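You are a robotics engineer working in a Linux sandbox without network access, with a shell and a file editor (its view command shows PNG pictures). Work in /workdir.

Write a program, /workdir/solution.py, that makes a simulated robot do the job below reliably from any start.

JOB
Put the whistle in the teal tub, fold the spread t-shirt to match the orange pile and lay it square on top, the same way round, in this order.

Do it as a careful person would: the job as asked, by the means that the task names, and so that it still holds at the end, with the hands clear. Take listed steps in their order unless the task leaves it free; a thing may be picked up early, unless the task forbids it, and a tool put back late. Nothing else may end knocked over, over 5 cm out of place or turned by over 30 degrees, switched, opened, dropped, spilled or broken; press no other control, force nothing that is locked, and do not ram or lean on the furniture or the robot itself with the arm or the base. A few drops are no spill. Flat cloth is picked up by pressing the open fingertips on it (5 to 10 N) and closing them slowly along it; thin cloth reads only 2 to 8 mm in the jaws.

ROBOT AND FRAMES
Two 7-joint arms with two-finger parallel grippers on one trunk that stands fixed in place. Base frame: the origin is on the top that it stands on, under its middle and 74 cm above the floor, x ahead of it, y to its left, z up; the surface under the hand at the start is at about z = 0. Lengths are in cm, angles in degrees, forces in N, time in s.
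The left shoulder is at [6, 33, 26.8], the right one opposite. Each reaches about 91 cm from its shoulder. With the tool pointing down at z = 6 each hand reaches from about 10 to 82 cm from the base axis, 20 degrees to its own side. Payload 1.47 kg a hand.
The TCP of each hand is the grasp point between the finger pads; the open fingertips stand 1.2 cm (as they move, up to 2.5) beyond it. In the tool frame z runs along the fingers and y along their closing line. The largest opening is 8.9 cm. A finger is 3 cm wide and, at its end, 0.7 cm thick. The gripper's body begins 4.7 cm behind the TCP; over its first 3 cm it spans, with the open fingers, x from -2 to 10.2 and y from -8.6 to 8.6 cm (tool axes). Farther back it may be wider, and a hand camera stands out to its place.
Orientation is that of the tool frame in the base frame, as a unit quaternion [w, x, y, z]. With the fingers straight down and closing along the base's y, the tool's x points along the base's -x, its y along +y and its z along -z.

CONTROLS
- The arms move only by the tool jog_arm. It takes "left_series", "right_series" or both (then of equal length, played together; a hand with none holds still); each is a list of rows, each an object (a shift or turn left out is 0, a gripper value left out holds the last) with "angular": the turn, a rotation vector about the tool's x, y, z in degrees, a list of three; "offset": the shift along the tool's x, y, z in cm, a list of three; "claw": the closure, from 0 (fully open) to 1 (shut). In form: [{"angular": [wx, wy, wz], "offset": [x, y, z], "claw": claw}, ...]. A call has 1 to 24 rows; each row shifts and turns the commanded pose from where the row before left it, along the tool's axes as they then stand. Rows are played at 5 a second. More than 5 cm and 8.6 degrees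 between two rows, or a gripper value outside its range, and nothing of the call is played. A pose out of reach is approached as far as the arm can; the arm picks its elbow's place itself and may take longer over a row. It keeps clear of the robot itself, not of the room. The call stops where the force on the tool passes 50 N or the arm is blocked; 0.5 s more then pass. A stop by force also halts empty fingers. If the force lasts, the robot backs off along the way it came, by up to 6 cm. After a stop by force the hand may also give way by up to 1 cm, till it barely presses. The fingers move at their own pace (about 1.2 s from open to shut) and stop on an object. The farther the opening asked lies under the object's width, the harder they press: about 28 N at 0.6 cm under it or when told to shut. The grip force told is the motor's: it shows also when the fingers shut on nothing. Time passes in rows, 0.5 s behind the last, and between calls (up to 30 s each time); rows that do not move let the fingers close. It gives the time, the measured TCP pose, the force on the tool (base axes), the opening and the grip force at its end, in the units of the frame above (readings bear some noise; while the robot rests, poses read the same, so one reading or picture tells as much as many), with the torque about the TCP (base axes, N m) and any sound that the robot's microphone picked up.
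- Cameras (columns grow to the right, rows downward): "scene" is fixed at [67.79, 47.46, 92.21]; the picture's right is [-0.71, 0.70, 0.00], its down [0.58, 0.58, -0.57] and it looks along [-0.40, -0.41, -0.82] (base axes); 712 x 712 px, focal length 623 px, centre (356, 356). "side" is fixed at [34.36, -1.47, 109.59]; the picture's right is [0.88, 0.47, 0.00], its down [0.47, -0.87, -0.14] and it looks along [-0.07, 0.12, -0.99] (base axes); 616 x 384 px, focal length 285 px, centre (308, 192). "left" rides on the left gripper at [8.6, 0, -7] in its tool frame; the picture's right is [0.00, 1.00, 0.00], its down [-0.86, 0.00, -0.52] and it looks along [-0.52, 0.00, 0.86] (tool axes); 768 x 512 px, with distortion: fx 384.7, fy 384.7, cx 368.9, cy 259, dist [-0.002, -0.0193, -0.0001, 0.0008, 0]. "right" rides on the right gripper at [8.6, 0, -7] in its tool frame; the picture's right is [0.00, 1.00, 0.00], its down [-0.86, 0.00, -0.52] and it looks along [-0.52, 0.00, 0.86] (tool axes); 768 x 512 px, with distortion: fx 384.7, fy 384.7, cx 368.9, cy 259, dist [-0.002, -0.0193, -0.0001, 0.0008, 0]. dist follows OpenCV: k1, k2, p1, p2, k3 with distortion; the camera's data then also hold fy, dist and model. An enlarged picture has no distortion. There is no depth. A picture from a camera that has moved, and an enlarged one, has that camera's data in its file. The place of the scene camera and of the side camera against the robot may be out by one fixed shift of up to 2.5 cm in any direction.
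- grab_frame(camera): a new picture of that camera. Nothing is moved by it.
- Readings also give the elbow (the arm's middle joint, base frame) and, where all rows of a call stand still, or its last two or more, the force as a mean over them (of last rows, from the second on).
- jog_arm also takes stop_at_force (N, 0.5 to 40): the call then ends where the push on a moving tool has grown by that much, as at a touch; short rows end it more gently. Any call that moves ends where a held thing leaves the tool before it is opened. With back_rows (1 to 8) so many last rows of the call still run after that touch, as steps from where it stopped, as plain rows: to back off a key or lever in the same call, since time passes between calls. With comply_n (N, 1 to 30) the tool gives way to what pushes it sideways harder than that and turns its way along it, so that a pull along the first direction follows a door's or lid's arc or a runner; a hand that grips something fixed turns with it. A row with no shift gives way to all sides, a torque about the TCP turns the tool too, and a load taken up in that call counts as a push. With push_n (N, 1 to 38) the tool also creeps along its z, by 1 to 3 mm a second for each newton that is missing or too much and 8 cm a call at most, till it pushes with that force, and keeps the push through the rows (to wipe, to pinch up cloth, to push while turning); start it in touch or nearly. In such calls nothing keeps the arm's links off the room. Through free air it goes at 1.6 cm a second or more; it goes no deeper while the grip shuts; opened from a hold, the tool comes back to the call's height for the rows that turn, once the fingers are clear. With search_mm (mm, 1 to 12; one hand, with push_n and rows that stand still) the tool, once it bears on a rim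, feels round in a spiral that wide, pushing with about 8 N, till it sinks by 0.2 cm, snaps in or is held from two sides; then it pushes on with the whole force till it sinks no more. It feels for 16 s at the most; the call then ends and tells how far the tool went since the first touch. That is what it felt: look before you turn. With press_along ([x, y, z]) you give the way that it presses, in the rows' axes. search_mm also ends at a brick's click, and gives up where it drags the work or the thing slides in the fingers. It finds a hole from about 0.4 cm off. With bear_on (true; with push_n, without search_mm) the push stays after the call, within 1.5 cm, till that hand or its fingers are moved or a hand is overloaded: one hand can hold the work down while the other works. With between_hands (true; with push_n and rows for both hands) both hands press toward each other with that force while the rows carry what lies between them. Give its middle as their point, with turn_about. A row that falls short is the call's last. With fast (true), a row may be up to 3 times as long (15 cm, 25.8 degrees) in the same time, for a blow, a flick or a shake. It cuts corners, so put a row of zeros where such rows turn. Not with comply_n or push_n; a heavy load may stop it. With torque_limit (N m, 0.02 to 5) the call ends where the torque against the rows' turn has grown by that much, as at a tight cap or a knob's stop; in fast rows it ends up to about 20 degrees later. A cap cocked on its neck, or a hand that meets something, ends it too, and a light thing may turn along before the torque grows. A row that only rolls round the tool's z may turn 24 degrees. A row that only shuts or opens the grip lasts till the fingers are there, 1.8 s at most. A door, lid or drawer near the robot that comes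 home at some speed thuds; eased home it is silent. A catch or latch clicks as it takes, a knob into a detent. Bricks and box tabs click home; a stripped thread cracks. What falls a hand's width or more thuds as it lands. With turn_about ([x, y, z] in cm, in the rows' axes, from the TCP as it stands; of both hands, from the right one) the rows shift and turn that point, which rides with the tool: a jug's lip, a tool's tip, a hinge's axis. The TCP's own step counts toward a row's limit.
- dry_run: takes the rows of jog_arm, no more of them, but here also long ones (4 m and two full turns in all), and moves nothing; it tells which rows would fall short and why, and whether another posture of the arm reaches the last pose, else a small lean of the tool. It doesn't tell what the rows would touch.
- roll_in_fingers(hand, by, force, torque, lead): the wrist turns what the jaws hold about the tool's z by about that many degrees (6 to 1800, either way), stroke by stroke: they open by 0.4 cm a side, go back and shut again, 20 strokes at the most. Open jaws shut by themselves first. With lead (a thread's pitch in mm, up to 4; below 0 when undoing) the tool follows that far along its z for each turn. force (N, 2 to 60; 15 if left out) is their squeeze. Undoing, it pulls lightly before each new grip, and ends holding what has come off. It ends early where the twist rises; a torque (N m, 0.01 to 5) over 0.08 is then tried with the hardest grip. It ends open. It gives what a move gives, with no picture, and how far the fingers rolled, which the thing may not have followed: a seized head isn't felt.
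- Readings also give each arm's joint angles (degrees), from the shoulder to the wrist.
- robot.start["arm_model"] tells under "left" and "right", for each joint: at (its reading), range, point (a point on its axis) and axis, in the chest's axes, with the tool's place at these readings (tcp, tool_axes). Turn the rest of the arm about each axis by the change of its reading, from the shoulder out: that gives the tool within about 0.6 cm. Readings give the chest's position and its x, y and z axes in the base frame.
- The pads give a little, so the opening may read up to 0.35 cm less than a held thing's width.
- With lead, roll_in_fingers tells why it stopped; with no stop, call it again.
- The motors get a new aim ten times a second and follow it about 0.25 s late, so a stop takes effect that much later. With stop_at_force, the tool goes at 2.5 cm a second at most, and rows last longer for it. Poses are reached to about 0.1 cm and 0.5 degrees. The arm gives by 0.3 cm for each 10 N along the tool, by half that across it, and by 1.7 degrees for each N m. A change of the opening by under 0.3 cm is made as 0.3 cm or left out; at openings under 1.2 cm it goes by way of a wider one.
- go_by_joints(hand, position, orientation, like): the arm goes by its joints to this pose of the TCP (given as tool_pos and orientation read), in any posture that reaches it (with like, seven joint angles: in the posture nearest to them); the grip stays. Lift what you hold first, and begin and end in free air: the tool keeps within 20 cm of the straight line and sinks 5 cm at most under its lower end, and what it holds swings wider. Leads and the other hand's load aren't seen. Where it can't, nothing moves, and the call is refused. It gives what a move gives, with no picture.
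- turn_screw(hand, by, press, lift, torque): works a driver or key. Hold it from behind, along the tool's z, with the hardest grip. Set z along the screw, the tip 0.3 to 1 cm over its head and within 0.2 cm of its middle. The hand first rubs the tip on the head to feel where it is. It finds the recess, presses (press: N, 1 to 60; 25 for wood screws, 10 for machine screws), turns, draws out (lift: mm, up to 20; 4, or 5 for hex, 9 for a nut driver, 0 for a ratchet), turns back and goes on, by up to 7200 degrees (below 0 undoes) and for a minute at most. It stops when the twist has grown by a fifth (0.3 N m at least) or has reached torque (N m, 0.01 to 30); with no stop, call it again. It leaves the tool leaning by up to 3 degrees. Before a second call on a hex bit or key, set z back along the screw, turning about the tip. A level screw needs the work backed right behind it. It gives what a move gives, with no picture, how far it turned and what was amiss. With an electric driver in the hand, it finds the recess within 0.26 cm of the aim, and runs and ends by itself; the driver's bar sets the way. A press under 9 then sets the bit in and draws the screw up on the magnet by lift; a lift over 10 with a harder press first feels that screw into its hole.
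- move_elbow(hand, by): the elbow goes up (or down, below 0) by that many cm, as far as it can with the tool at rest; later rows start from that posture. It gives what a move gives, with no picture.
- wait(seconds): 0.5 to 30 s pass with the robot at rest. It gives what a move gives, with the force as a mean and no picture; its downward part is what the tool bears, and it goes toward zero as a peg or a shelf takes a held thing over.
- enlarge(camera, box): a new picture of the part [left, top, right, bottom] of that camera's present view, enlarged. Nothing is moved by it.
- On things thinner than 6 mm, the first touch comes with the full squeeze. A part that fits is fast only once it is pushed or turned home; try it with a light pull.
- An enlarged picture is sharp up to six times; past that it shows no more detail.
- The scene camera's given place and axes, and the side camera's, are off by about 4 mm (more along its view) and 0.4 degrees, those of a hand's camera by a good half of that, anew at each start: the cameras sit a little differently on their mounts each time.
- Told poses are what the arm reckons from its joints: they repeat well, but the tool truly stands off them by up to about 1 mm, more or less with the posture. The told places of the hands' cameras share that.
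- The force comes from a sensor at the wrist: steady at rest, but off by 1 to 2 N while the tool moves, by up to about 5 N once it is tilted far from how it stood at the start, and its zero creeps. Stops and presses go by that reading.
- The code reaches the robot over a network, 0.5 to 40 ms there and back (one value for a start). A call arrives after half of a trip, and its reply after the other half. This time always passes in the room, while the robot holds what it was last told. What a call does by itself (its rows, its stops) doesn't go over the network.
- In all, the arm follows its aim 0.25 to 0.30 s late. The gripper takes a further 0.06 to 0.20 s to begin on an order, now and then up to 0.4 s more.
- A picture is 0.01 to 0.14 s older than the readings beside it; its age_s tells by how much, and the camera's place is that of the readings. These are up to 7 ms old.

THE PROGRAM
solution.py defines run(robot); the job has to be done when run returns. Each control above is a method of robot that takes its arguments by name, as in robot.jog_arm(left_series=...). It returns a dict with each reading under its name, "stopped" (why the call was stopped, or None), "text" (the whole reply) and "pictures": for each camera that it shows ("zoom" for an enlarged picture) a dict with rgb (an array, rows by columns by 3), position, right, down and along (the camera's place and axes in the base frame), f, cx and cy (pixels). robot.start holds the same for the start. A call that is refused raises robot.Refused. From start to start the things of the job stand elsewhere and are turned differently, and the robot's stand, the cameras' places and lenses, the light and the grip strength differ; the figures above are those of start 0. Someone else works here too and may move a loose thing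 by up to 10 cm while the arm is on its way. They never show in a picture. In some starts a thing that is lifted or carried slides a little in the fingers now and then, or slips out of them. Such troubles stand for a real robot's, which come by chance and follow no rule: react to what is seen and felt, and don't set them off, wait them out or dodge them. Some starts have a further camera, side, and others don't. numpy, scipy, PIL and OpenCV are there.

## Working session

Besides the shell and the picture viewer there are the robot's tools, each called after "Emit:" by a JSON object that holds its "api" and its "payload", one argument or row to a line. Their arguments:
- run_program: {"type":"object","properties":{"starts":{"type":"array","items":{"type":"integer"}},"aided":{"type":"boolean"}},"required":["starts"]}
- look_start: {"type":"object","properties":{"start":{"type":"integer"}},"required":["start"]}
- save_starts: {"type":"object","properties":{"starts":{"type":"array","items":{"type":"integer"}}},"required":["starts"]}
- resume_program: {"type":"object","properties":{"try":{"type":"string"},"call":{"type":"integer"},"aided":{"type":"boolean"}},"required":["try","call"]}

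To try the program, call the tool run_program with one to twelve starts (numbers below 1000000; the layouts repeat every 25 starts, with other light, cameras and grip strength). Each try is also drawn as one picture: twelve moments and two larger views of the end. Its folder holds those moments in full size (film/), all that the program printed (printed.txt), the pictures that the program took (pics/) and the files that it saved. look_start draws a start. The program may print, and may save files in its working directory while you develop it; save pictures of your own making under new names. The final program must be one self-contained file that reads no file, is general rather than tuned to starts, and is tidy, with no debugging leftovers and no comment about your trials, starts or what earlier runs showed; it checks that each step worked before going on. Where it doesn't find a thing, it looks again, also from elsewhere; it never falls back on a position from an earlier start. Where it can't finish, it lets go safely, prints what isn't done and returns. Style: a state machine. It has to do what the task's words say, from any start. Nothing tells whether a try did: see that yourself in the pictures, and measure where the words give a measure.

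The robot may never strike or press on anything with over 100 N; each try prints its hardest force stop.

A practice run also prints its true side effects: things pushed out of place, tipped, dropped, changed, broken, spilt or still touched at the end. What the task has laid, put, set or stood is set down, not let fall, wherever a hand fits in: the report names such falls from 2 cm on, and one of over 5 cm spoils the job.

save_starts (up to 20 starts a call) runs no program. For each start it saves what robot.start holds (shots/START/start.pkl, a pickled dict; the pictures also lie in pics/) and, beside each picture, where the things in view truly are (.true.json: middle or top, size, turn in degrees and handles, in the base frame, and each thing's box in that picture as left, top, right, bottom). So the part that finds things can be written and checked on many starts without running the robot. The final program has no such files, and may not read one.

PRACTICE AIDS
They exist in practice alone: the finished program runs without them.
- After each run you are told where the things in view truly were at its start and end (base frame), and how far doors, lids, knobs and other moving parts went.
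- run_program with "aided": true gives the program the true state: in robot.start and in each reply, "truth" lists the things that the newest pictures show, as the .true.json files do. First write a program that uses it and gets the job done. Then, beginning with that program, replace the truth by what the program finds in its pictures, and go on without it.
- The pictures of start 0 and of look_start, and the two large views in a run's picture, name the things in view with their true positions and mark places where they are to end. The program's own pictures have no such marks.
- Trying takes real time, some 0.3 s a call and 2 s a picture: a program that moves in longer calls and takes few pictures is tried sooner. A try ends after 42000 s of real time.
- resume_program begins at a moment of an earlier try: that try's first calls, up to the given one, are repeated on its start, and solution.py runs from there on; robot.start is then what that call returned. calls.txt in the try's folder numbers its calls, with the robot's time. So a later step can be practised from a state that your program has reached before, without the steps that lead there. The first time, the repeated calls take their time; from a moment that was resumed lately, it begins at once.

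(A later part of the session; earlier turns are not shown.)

```bash
cd /workdir; python3 tools/build.py final; ls; cat src/c_job.py
```

```text
1286 lines
__pycache__
exp
final_017.py
final_022.py
final_023.py
final_031.py
final_033.py
final_035.py
final_041.py
final_043.py
pics
runs
shots
solution.py
src
src_014
src_015
src_017
src_019
src_021
src_027
src_031
src_033
src_035
src_041
src_043
start0
tools
view


# ---------------------------------------------------------------- the job

Tilt = namedtuple("Tilt", "inner_lean inner_turn outer_lean")

SURVEY_SPOTS = ((38.0, 23.0), (40.0, 44.0), (46.0, 13.0))
MOST_VISITS = 10

WHISTLE_OPENING = 4.0
WHISTLE_OUTLINE = np.array([[-1.8, 0.0], [-0.8, 1.1], [-0.8, -1.1], [0.8, 1.1], [0.8, -1.1], [3.8, 0.7], [3.8, -0.7]])
FINGER_CORNERS = np.array([[x, side * y, z] for x in (-FINGER_HALF, FINGER_HALF) for side in (1, -1)
                           for y, z in [(1.85, TIP)] + [(2.3, z) for z in np.arange(0.25, -2.5, -0.5)]])
MOST_TILT = 31.0            # of the whistle, as it is set down in the tub

TUB_GAP = 0.9               # cloth nearer to the tub than this may catch on it
TUB_DRAW = 2.6              # how far the tub is eased off a sleeve at a time
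TUB_LEEWAY = 4.0            # and in all

NEAREST_PINCH = 10.0        # the least x at which a hand folds, clear of the robot's stand
SIDE_OPENING = 3.2
END_INSET = 2.4             # of a side's pinches, from the shoulder and the hem
FOLD_INSET = 0.85           # of the fold lines, inside the pile's width: folds open a little as the shirt hangs
FOLD_TAPER = 0.15           # they open more at the collar's end
FIRST_DRAW = (4.5, 10.0)    # the least and the most that the first fold draws the shirt toward the middle
SIDE_LIFT = (2.3, 1.2)      # over the side's own length, for the first and the second fold
SIDE_PULL = (0.7, 1.2)      # that lays the body out taut, likewise

STRIP_OPENING = 4.5
STRIP_INSET = 5.0           # of its pinches, from its edges; held at the very edges it would hang flared
PINCH_SLANT = 1.4           # of the line between them, since the lower half trails inward on the pile
PINCH_TILT = Tilt(45, 0, 8)
CARRY_TILT = Tilt(50, 0, 14)                            # the added lean keeps the hanging ends narrow
TURNED_TILTS = (Tilt(48, 0, 12),                        # less of it, as a turning hand gathers the cloth too
                Tilt(53, 10, 9), Tilt(58, 20, 9),       # these reach farther
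                Tilt(48, -15, 9), Tilt(48, -30, 9))     # these keep the wrist off the other arm's foot
LAYING_TILTS = [(CARRY_TILT, CARRY_TILT), *product(TURNED_TILTS, repeat=2)]     # at the first and the last station
LIFT_BACK = 10.0            # it is lifted toward its collar
NEAREST_LIFT = 26.0         # but to no smaller x than this
LIFT_SKEW = 10.0            # and, if it lies near, with its inner edge turned so far ahead
LANDING_LEAD = 2.0          # the hanging ends start down so far before their place
LANDING_ASIDE = 2.0         # and so far outward, as they trail inward in the last draw
LAST_DRAW = 6.0
GOAL_BEYOND = 0.8           # that draw ends so far past the pile's edge, as the doubled shirt is a little longer
GOAL_ASIDE = 0.5            # and so far outward
DRAW_BOW = 0.17             # a longer draw bows outward, which keeps the shirt from turning
SQUARE_WITHIN = 2.5


class State(Enum):
    SURVEY = auto()
    FIND_WHISTLE = auto()
    PICK_WHISTLE = auto()
    PASS_WHISTLE = auto()
    PUT_IN_TUB = auto()
    CHECK_TUB = auto()
    MEASURE_SHIRT = auto()
    FREE_TUB = auto()
    SLIDE_SHIRT = auto()
    FOLD_SIDE = auto()
    PINCH_STRIP = auto()
    LIFT_STRIP = auto()
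    CARRY_STRIP = auto()
    LAY_ON_PILE = auto()
    CHECK_STACK = auto()
    DONE = auto()


class Grip:
    """How the whistle sits in a hand."""

    def __init__(self, hand, pose, lean, whistle, floor):
        p, axes = pose
        outline = Frame(whistle.barrel, bearing(whistle.mouth))
        points = np.vstack([outline.point(*WHISTLE_OUTLINE.T, floor + z) for z in (0.0, WHISTLE_HEIGHT)])
        self.hand, self.lean = hand, lean
        self.points, self.up = (points - p) @ axes, UP @ axes
        self.failed_turns = []

    def tilt(self, axes):
        """How far from level the whistle is with the hand turned so."""
        return math.degrees(math.acos(min(1.0, axes[2] @ self.up)))


class Job:
    """One method for each state; each returns the state that follows."""

    def __init__(self, robot):
        self.arms = Arms(robot)
        self.released_in_tub = self.whistle_in_tub = self.shirt_on_pile = False
        self.outer = self.inner = None
        self.table = self.cloth = self.pile = self.tub = None
        self.whistle = self.grip = None
        self.ruled_out = []
        self.shirt = self.frame = self.strip_half = None
        self.tub_places = []
        self.folded = []
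        self.laying = None

    def run(self):
        state, visits = State.SURVEY, dict.fromkeys(State, 0)
        state = restore(self, state)  #dbg
        try:
            while state is not State.DONE:
                visits[state] += 1
                log(self.arms, state.name)  #dbg
                keep(self, state)  #dbg
                if state.name == STOP_AT: return  #dbg
                if visits[state] > MOST_VISITS:
                    raise Trouble(f"{state.name} does not succeed")
                state = getattr(self, state.name.lower())()
                if SKIP_WHISTLE and state is State.FIND_WHISTLE: state = State.MEASURE_SHIRT  #dbg
        except (Trouble, ValueError, self.arms.robot.Refused) as trouble:
            print(f"Stopped in {state.name}: {trouble}.")
            self.let_go()
        if not self.whistle_in_tub:
            print("Not done: the whistle is not in the tub.")
        if not self.shirt_on_pile:
            print("Not done: the t-shirt does not lie folded on the pile.")

    def let_go(self):
        """Sets down what the hands hold and draws them clear."""
        arms = self.arms
        holding = [h for h in HANDS if 0.12 < arms.opening(h) < 2.6 and arms.state[h + "_grip_force"] > 5]
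        if holding:
            sink = min(arms.pose(h)[0][2] for h in holding) - TIP - 1.0
            arms.move({h: [shifted(arms.pose(h), -max(sink, 0.1) * UP)] for h in holding}, stop_at_force=4)
            arms.jaws(holding, 3.2)
        arms.rise(HANDS, 22)

    # ---- looking

    def look_over_table(self, spot):
        axes = leaning(upright(vec(1, 0)), vec(1, 0), 22)
        self.arms.rise(HANDS, 12)
        if not self.arms.travel_all({h: (vec(spot[0], SIDE[h] * spot[1], 45), axes) for h in HANDS}):
            raise Trouble("the hands cannot get above the table")
        if max(self.arms.opening(h) for h in HANDS) > 0.5:
            self.arms.jaws(HANDS, 0)
        return [self.arms.look(h) for h in HANDS]

    def look_at_cloth(self, views):
        """Keeps the top view and the spread shirt's mask; returns the masks of other cloth."""
        self.table = Plan.of_table(views)
        blobs = self.table.blobs(self.table.cloth(), 200)
        if not blobs:
            raise NotSeen("no cloth is in sight")
        self.cloth = blobs[0]
        save_plan(self.table, f"plan_{self.arms.n:03d}.jpg", self.cloth)  #dbg
        return blobs[1:]

    def measure_pile(self, near, collar_to_hem):
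        outward = self.arms.outward(self.outer, near)
        axes = leaning(upright(outward), outward, 18)
        above = (near * LEVEL + 46 * UP - axes @ CAMERA, axes)
        if not self.arms.get_to(self.outer, shifted(above, -9 * SIDE[self.outer] * axes[:, 1])):
            raise Trouble("the hand cannot get above the pile")
        views = [self.arms.look(self.outer)]
        self.arms.move({self.outer: [above]})
        return Pile(views + [self.arms.look(self.outer)], near, collar_to_hem)

    def park(self, hand):
        return self.arms.get_to(hand, (vec(26, SIDE[hand] * 52, 45), upright(heading(SIDE[hand] * 45))))

    def from_each_spot(self, measure):
        """Measures in pictures from one spot after another, till they show what is needed."""
        for spot in SURVEY_SPOTS[:-1]:
            with suppress(NotSeen):
                return measure(self.look_over_table(spot))
        return measure(self.look_over_table(SURVEY_SPOTS[-1]))

    def survey(self):
        views = []

        def locate_things(new_views):
            views.extend(new_views)
            piles, self.tub = self.look_at_cloth(views), locate_tub(views)
            if not (piles and self.tub):
                raise NotSeen("the pile or the tub is not in sight")
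            near = self.table.middle(piles[0])
            self.outer, self.inner = HANDS if near[1] > 0 else HANDS[::-1]
            self.pile = self.measure_pile(near, Shirt(self.table, self.cloth).frame.u)
            return State.FIND_WHISTLE
        return self.from_each_spot(locate_things)

    # ---- the whistle

    def find_whistle(self):
        """Looks till two pictures from different places agree, as they do not for things off the table."""
        sightings = []

        def doubt(whistle):
            alone = sum(apart(other.box.middle, whistle.box.middle) < 2.5 for other in sightings) < 2
            failures = sum(apart(whistle.barrel, point) < 3 for point in self.ruled_out)
            return 2 * (alone or self.tub.holds(whistle.barrel)) + failures
        for spot in SURVEY_SPOTS:
            views = self.look_over_table(spot)
            self.tub = locate_tub(views) or self.tub
            sightings += [w for view in views for w in whistles_in(Plan.of_table([view], WHISTLE_HEIGHT / 2, 0.15))]
            note("sighted", [(w.barrel[:2].round(1).tolist(), round(bearing(w.mouth)), round(float(w.contrast), 2)) for w in sightings])  #dbg
            likely = [w for w in sightings if doubt(w) < 2 or (w.contrast > 0.3 and not self.released_in_tub)]
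            self.whistle = min(likely, key=lambda w: (doubt(w), w.box.width), default=None)
            if self.whistle and not doubt(self.whistle):
                return State.PICK_WHISTLE
        if self.whistle:
            return State.PICK_WHISTLE
        if not self.released_in_tub:
            raise Trouble("the whistle is not in sight")
        self.whistle_in_tub = True
        return State.MEASURE_SHIRT

    def whistle_below(self, hand, near):
        """The whistle that a hand's camera shows near a point, or None. The camera swings round out of a glare."""
        arms, above = self.arms, self.arms.pose(hand)
        height = self.pile.floor_at(near) + WHISTLE_HEIGHT / 2
        for swing in (0, 50, -50):
            if swing:
                arms.move({hand: [(above[0] + 3 * UP, turn(UP, swing) @ above[1])]})
            sightings = whistles_in(Plan.around([arms.look(hand)], near, 14, height, 0.1))
            if sightings:
                break
        if swing:
            arms.move({hand: [above]})
        return min(sightings, key=lambda whistle: apart(whistle.barrel, near), default=None)

    def grasp_pose(self, whistle, twist, lean):
        """The jaws close across the barrel; the hand leans about their closing line, so both tips stay level."""
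        camera_side = turn(UP, twist) @ whistle.mouth
        height = self.pile.floor_at(whistle.barrel) + (0.75 if whistle.by_cloth else 0.45)
        axes = leaning(upright(camera_side), camera_side, lean)
        return at_tips(whistle.barrel + 0.3 * whistle.mouth + height * UP, axes)

    def ways_to_grasp(self, hand):
        """Twists and leans with which a hand reaches the whistle, the plainest first."""
        ways = []
        for twist in (0, 20, -20, 180, 200, 160):
            for lean in (0, 15, -15, 30, 45)[:3 if hand == self.outer else 5]:
                pose = self.grasp_pose(self.whistle, twist, lean)
                if self.arms.in_reach(hand, pose) and self.arms.in_reach(hand, hovering(pose)):
                    cost = abs(lean) + 0.6 * abs(wrap(2 * twist)) / 2 + 0.1 * self.arms.wrist_roll(hand, pose)
                    ways.append((cost, twist, lean))
        return [way[1:] for way in sorted(ways)]

    def hover_over_whistle(self):
        """Brings a hand over the whistle, the tub's own if it can; returns it with its twist and lean."""
        by_other_arm = apart(self.whistle.barrel, self.arms.shoulder[self.inner]) < 20
        for hand in [self.inner] if by_other_arm else [self.outer, self.inner]:
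            ways = self.ways_to_grasp(hand)[:6]
            if ways and self.park(OTHER[hand]):
                for way in ways:
                    pose = self.grasp_pose(self.whistle, *way)
                    if self.arms.travel(hand, hovering(pose)) and self.arms.could_move(hand, pose):
                        return hand, way
        return None, None

    def pick_whistle(self):
        arms, expected = self.arms, self.whistle
        hand, way = self.hover_over_whistle()
        if hand:
            arms.jaws([hand], WHISTLE_OPENING)
        self.whistle = whistle = self.whistle_below(hand, expected.barrel) if hand else None
        if not whistle:
            self.ruled_out.append(expected.barrel)
            return State.FIND_WHISTLE
        note("close", hand, way, whistle.barrel, bearing(whistle.mouth), whistle.by_cloth)  #dbg
        pose = self.grasp_pose(whistle, *way)
        if apart(whistle.barrel, expected.barrel) > 3 or whistle.mouth @ expected.mouth < 0.9:
            return State.PICK_WHISTLE
        if arms.move({hand: [backed(pose, 3.0)]}) and arms.move({hand: [pose]}, step=0.6, stop_at_force=6):
            arms.jaws([hand], 0)
        log(arms, "grasp", [hand])  #dbg
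        if not 1.3 < arms.opening(hand) < 3.2:
            arms.jaws([hand], WHISTLE_OPENING)
            arms.move({hand: [hovering(pose)]})
            return State.FIND_WHISTLE
        self.grip = Grip(hand, arms.pose(hand), way[1], whistle, self.pile.floor_at(whistle.barrel))
        arms.move({hand: [hovering(pose)]})
        if not self.holds_whistle(hand):
            return State.FIND_WHISTLE
        return State.PUT_IN_TUB if hand == self.outer and self.poses_in_tub() else State.PASS_WHISTLE

    def holds_whistle(self, hand):
        return self.arms.opening(hand) > 0.4

    def set_whistle_down(self, hand, pose):
        """Lowers the whistle till it touches and lets go; tells whether it has come down to the pose."""
        arms, above = self.arms, shifted(pose, 5.5 * UP)
        arms.move({hand: [above]})
        for _ in range(3):
            arms.move({hand: [shifted(pose, -0.8 * UP)]}, step=0.5, stop_at_force=4)
            log(arms, "down", [hand]); note("  aimed", pose[0])  #dbg
            gap = arms.pose(hand)[0][2] - pose[0][2]
            if gap < 0.6:
                break
        arrived = gap < 1.5
        if arrived:
            arms.jaws([hand], max(arms.opening(hand), 2.2) + 0.9)
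        arms.move({hand: [above, hovering(pose)]})
        return arrived

    def pass_whistle(self):
        """Lays the whistle on bare table where the tub's hand can take it upright."""
        arms, table, hand = self.arms, self.table, self.grip.hand
< truncated lines 336-427 >
...frame.u @ self.pile.frame.u < 0.5:
            raise NotSeen("the t-shirt lies turned too far from the pile")
        if len(self.tub_places) < 2 and self.cloth_at_tub() is not None:
            return State.FREE_TUB
        too_near = self.frame.point(self.fold_ends()[0], 0)[0] < NEAREST_PINCH
        return State.SLIDE_SHIRT if too_near else State.FOLD_SIDE

    def measure_folds(self, views):
        """Finds the shirt's middle line again and checks that the folded edges lie where they should."""
        self.look_at_cloth(views)
        points, frame = self.table.points[self.cloth], self.frame
        for _ in range(2):
            outline = Outline(points, frame)
            hem = outline.bottom()
            top = hem - self.shirt.length
            if len(self.folded) == 1:
                side = self.folded[0]
                line = line_fit(*outline.side(-side, hem - 25, hem - 2)) + [side * self.shirt.half_body, 0]
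            else:
                line = outline.middle_line(top + 6, hem - 2)
            frame = frame.along(top, *line)
        outline = Outline(points, frame)
        edges = [outline.half_width(side, 6, self.shirt.length - 2) for side in self.folded]
        note("folded", frame.origin, frame.degrees, "top", outline.top(), [outline.side(s, 4, self.shirt.length - 1)[1][::12].round(1).tolist() for s in self.folded])  #dbg
        if max(abs(edge - self.fold_line()) for edge in edges) > 3:
            raise NotSeen("a side of the t-shirt has not folded under")
        self.frame, self.strip_half = frame, np.mean(edges)
        return State.FOLD_SIDE if len(self.folded) == 1 else State.PINCH_STRIP

    def lies_as_seen(self, hand):
        """Whether the cloth below a hand still lies where it was measured."""
        colours, seen = self.arms.look(hand).sample(self.table.points)
        below = seen & (apart(self.table.points, self.arms.pose(hand)[0]) < 14)
        bare = below & ~ndimage.binary_dilation(self.cloth, iterations=6) & (orangeness(colours) > 0.15)
        bare &= ~self.pile.covers(self.table.points, 5.0)
        rim = below & ndimage.binary_erosion(self.cloth, iterations=6)
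        rim &= ~ndimage.binary_erosion(self.cloth, iterations=14)
        wrong = self.table.area(bare) + self.table.area(rim & (orangeness(colours) < 0.08))
        note("  lies as seen", hand, self.table.area(below), self.table.area(bare), wrong)  #dbg
        return wrong < 25

    def cloth_at_tub(self):
        """Where the spread shirt touches the tub, if it does."""
        points = self.table.points[self.cloth]
        touching = points[self.tub.holds(points, TUB_GAP)]
        return touching.mean(0) * LEVEL if len(touching) else None

    def free_tub(self):
        """Holds the sleeve and eases the tub off it, so that the cloth cannot drag the tub along."""
        arms, table, tub, contact = self.arms, self.table, self.tub, self.cloth_at_tub()
        away = max((tub.frame.u, tub.frame.v, -tub.frame.u, -tub.frame.v), key=lambda d: d @ (tub.middle - contact))
        firm = table.points[ndimage.distance_transform_edt(self.cloth) * table.cell > 2.0]
        spot = firm[np.argmin(apart(firm, contact - 3.5 * away))] * LEVEL
        outward = arms.outward(self.inner, spot)
        hold = at_tips(spot + 0.2 * UP, leaning(upright(outward), outward, 25))
        poses = self.poses_in_tub()
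        if not poses:
            raise Trouble("the hand cannot get into the tub")
        axes = poses[0][1]
        to_wall = (tub.length if abs(away @ tub.frame.u) > 0.5 else tub.width) / 2 - TUB_WALL
        to_wall -= FINGER_HALF * abs(axes[:, 0] @ away) + 0.7 * abs(axes[:, 1] @ away)
        hook = at_tips(tub.middle + (to_wall - 1.0) * away + (TUB_HEIGHT - 1.3) * UP, axes)
        note("free", contact, away, spot, to_wall)  #dbg
        if not arms.travel_all({self.outer: hovering(hook), self.inner: hovering(hold)}):
            raise Trouble("the hands cannot get to the sleeve that touches the tub")
        held = arms.pinch({self.inner: hold}, SIDE_OPENING)
        rest = shifted(arms.pose(self.inner), 0.5 * UP)
        if held and arms.move({self.inner: [rest]}) and arms.move({self.outer: [hook]}, step=1.5, stop_at_force=5):
            self.tub_places.append(tub.middle)
            slack = arms.force(self.inner)
            draw = np.clip(TUB_LEEWAY - apart(tub.middle, self.tub_places[0]), 0.0, TUB_DRAW)
            arms.move({self.outer: [shifted(hook, (1.0 + draw) * away)]}, step=0.4, stop_at_force=15)
            for tug in np.arange(0.7, 5.0, 0.7):
                log(arms, "drawn")  #dbg
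                if not 2.0 < (arms.force(self.inner) - slack) @ away < 20.0:
                    break
                arms.move({self.inner: [shifted(rest, -tug * away)]})
            arms.move({self.outer: [shifted(arms.pose(self.outer), -away)], self.inner: [rest]}, step=1.0)
        arms.jaws([self.inner], SIDE_OPENING)
        arms.move({self.outer: [hovering(arms.pose(self.outer))], self.inner: [hovering(hold)]})
        return State.CHECK_TUB

    def slide_shirt(self):
        """Presses on the far end and draws the shirt away from the robot's stand."""
        arms = self.arms
        ahead = self.frame.u * math.copysign(1, self.frame.u[0])
        far_end = self.frame.point(self.fold_ends()[1], 0, 0.2) - 2 * ahead
        poses = {h: at_tips(far_end + 10 * SIDE[h] * np.cross(UP, ahead), upright(ahead)) for h in HANDS}
        shift = vec(NEAREST_PINCH + 3 - self.frame.point(self.fold_ends()[0], 0)[0], 0)
        arms.move({h: [shifted(poses[h], 12 * UP), shifted(poses[h], 3 * UP)] for h in HANDS}, opening=1.5)
        if arms.press(poses, 1.5, 5.0):
            arms.move({h: [shifted(arms.pose(h), shift)] for h in HANDS}, step=1.5)
        arms.rise(HANDS, 16)
        return State.MEASURE_SHIRT

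    def fold_stations(self, side, far, target, lean):
        """Where the hands go for a side fold: down to the pinch, through the swing, and away."""
        ahead = math.copysign(1, self.frame.u[0])

        def station(place, v, z, stretch=0.0):
            poses = {}
            for h in HANDS:
                to_hem = ahead if h == far else -ahead
                tips = place.point(self.fold_ends()[h == far] + to_hem * stretch, side * (v + to_hem * FOLD_TAPER), z)
                poses[h] = at_tips(tips, leaning(upright(ahead * place.u), ahead * place.u, lean * (h == far)))
            return poses
        bite = self.fold_line() - SIDE_OPENING / 2
        lift = self.shirt.half_span - bite - SIDE_OPENING + SIDE_LIFT[len(self.folded)]
        end = bite + SIDE_PULL[len(self.folded)]
        approach = [station(self.frame, self.fold_line(), z) for z in (14, 3, 0.2)]
        swing = [station(self.frame, bite - 1.5, 3, 0.2), station(target, end - lift + 1, lift, 0.2),
                 station(target, end - 1, 1.8, 0.2), station(target, end, 1.3, 0.2)]
        return approach, swing, [station(target, end + 0.7, z) for z in (4, 14)]

    def fold_side(self):
        """Lifts one fold line till the side hangs free, then lays the body out again over it."""
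        arms, frame = self.arms, self.frame
        off_centre = frame.point(self.shirt.length / 2, 0)[1]
        side = -self.folded[0] if self.folded else -math.copysign(1, off_centre * frame.v[1])
        draw = 0.0 if self.folded else np.clip(abs(off_centre), *FIRST_DRAW)
        target = Frame(frame.point(0, side * draw), frame.degrees)
        far = "left" if side * frame.v[1] > 0 else "right"
        for lean in (0, 8, 16, 24, 32):
            approach, swing, away = self.fold_stations(side, far, target, lean)
            if all(arms.in_reach(far, station[far]) for station in approach + swing):
                break
        else:
            raise Trouble("the t-shirt is out of reach")
        note("fold lean", lean)  #dbg
        if not arms.move_together(approach[:1], opening=SIDE_OPENING) or not self.lies_as_seen(far):
            return State.MEASURE_SHIRT
        arms.move_together(approach[1:2])
        if not arms.pinch(approach[2], SIDE_OPENING, -side * frame.v * (SIDE_OPENING / 2 - 0.2)):
            arms.jaws(HANDS, SIDE_OPENING)
            return State.MEASURE_SHIRT
        log(arms, "side pinch")  #dbg
        if not arms.move_together(swing, step=3.0):
            arms.move_together(swing[2:], step=3.0)
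        log(arms, "side laid")  #dbg
        arms.jaws(HANDS, 2.0)
        arms.move_together(away)
        self.frame = target
        self.folded.append(side)
        return State.MEASURE_SHIRT

    def across(self, frame):
        """The way across a garment from the inner hand to the outer one."""
        return frame.v * math.copysign(1, SIDE[self.outer] * frame.v[1])

    def strip_station(self, frame, u, z, tilt=PINCH_TILT, stretch=0.3):
        """Both hands across a garment, their fingers toward each other; the inner one leans most, to reach far."""
        across = self.across(frame)
        middle, half = frame.point(u, 0, z), (self.strip_half - STRIP_INSET + stretch / 2) * across
        inner = turn(UP, -SIDE[self.outer] * tilt.inner_turn) @ leaning(upright(across), across, tilt.inner_lean)
        outer = leaning(upright(across), -across, tilt.outer_lean)
        return {self.outer: at_tips(middle + half, outer), self.inner: at_tips(middle - half, inner)}

    def doubled_length(self):
        """The upper half is a little the longer, to cover the hem."""
        return self.shirt.length / 2 + 0.5

    def pinch_strip(self):
        arms, frame = self.arms, self.frame
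        line = Frame(frame.point(self.doubled_length(), 0), frame.degrees - PINCH_SLANT * self.across(frame) @ frame.v)
        above, near, down = (self.strip_station(line, 0, z, stretch=0) for z in (14, 4, 0.4))
        if not arms.travel_all(above):
            raise Trouble("the hands cannot get above the t-shirt")
        arms.jaws(HANDS, STRIP_OPENING)
        if not self.lies_as_seen(self.outer):
            return State.MEASURE_SHIRT
        arms.move_together([near])
        if not arms.pinch(down, STRIP_OPENING):
            arms.jaws(HANDS, STRIP_OPENING)
            return State.MEASURE_SHIRT
        log(arms, "strip pinch")  #dbg
        return State.LIFT_STRIP

    def check_hold(self):
        if not self.arms.hold_cloth(HANDS):
            raise Trouble("the t-shirt has slipped from the fingers")

    def lift_strip(self):
        """Lifts toward the collar, keeping the inner wrist away from its shoulder, where the arm would lock."""
        side, u = SIDE[self.outer], self.doubled_length()
        hang = u - STRIP_OPENING / 2
        x, y, _ = self.frame.point(u - LIFT_BACK, 0)
        skew = side * bearing(self.across(self.frame)) - 90
        least_skew = min(LIFT_SKEW, LIFT_SKEW + 1.5 * (NEAREST_LIFT - 3 - x))
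        aloft = Frame((max(x, NEAREST_LIFT), y), self.frame.degrees + side * max(0.0, least_skew - skew))
        way_up = [self.strip_station(aloft, 0, z, CARRY_TILT) for z in (hang + 2, self.pile.top + hang + 4)]
        self.arms.move_together([self.strip_station(self.frame, u - 1, 3)] + way_up, step=3.0)
        self.check_hold()
        return State.CARRY_STRIP

    def laying_path(self, place, tilts):
        """The doubled shirt hangs before the pile, sinks till its ends land and is laid out toward the far edge."""
        top, hang = self.pile.top, self.doubled_length() - STRIP_OPENING / 2
        end = self.pile.length - STRIP_OPENING / 2 + GOAL_BEYOND
        landing = Frame(place.point(0, 0.25 * self.folded[0]) + LANDING_ASIDE * self.across(place), place.degrees)
        return [self.strip_station(landing, end - hang - LANDING_LEAD, top + hang + 4, tilts[0]),
                self.strip_station(landing, end - 11.5, top + 13, Tilt(*np.mean(tilts, axis=0))),
                self.strip_station(place, end - 1, top + 2.2, tilts[1]),
                self.strip_station(place, end, top + 1.8, tilts[1])]

    def plan_laying(self):
        """A path that both hands reach, ending short; the outer hand draws the rest, which smooths the cloth."""
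        arms, pile = self.arms, self.pile
        across = self.across(pile.frame)
        origin = pile.frame.origin + GOAL_ASIDE * across
        goal = self.laying_path(Frame(origin, pile.frame.degrees), LAYING_TILTS[0])[-1][self.outer]
        draw = unit((goal[0] - GOAL_ASIDE * across - pile.middle) * LEVEL)
        for short in np.arange(LAST_DRAW, 30, 0.25):
            for tilts in LAYING_TILTS:
                path = self.laying_path(Frame(origin - short * draw, pile.frame.degrees), tilts)
                poses = [station[self.inner] for station in path]
                if all(arms.in_reach(self.inner, pose) and arms.passes_other_arm(self.inner, pose) for pose in poses):
                    note("laying", short, tilts, draw)  #dbg
                    return path, [shifted(goal, DRAW_BOW * (short - LAST_DRAW) * across - 0.5 * short * draw), goal]
        raise Trouble("the pile is out of reach")

    def carry_strip(self):
        arms = self.arms
        self.laying = self.plan_laying()
        if not arms.move_together(self.laying[0][:1], step=3.5, within=3.0):
            raise Trouble("the hands cannot carry the t-shirt to the pile")
        shots(arms, "over")  #dbg
        self.check_hold()
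        return State.CARRY_STRIP if self.pile.follow(arms.look(self.outer)) else State.LAY_ON_PILE

    def lay_on_pile(self):
        arms = self.arms
        path, draw = self.laying
        arms.move_together(path[1:], step=2.5)
        log(arms, "laid"); shots(arms, "laid")  #dbg
        self.leave_cloth(self.inner)
        arms.move({self.outer: draw}, step=1.2)
        self.leave_cloth(self.outer)
        return State.CHECK_STACK

    def leave_cloth(self, hand):
        """Opens the jaws and draws the hand off, away from the other arm where that one bars the straight way."""
        arms = self.arms
        arms.jaws([hand], 2.2)
        pose = arms.pose(hand)
        away = arms.outward(OTHER[hand], pose[0])
        for aside in (0, 1, 2.5, 4):
            path = [shifted(backed(pose, 3), UP + aside * away), shifted(backed(pose, 10), 5 * UP + 3 * aside * away)]
            if arms.could_move(hand, *path):
                break
        arms.move({hand: path})

    def check_stack(self):
        self.park(self.inner)
        stack = self.measure_pile(self.pile.middle, self.pile.frame.u)
        final_shots(self, stack)  #dbg
        u, v = self.pile.frame.local(stack.outline)
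        overhang = max(-u.min(), u.max() - self.pile.length, np.abs(v).max() - self.pile.width / 2)
        note("stack", stack.height - self.pile.height, -u.min(), u.max() - self.pile.length, v.min() + self.pile.width / 2, v.max() - self.pile.width / 2)  #dbg
        if stack.height < self.pile.height + 0.3 or overhang > SQUARE_WITHIN:
            raise Trouble("the t-shirt has not come to lie square")
        self.shirt_on_pile = True
        return State.DONE


def run(robot):
    setup(robot)  #dbg
    Job(robot).run()
```

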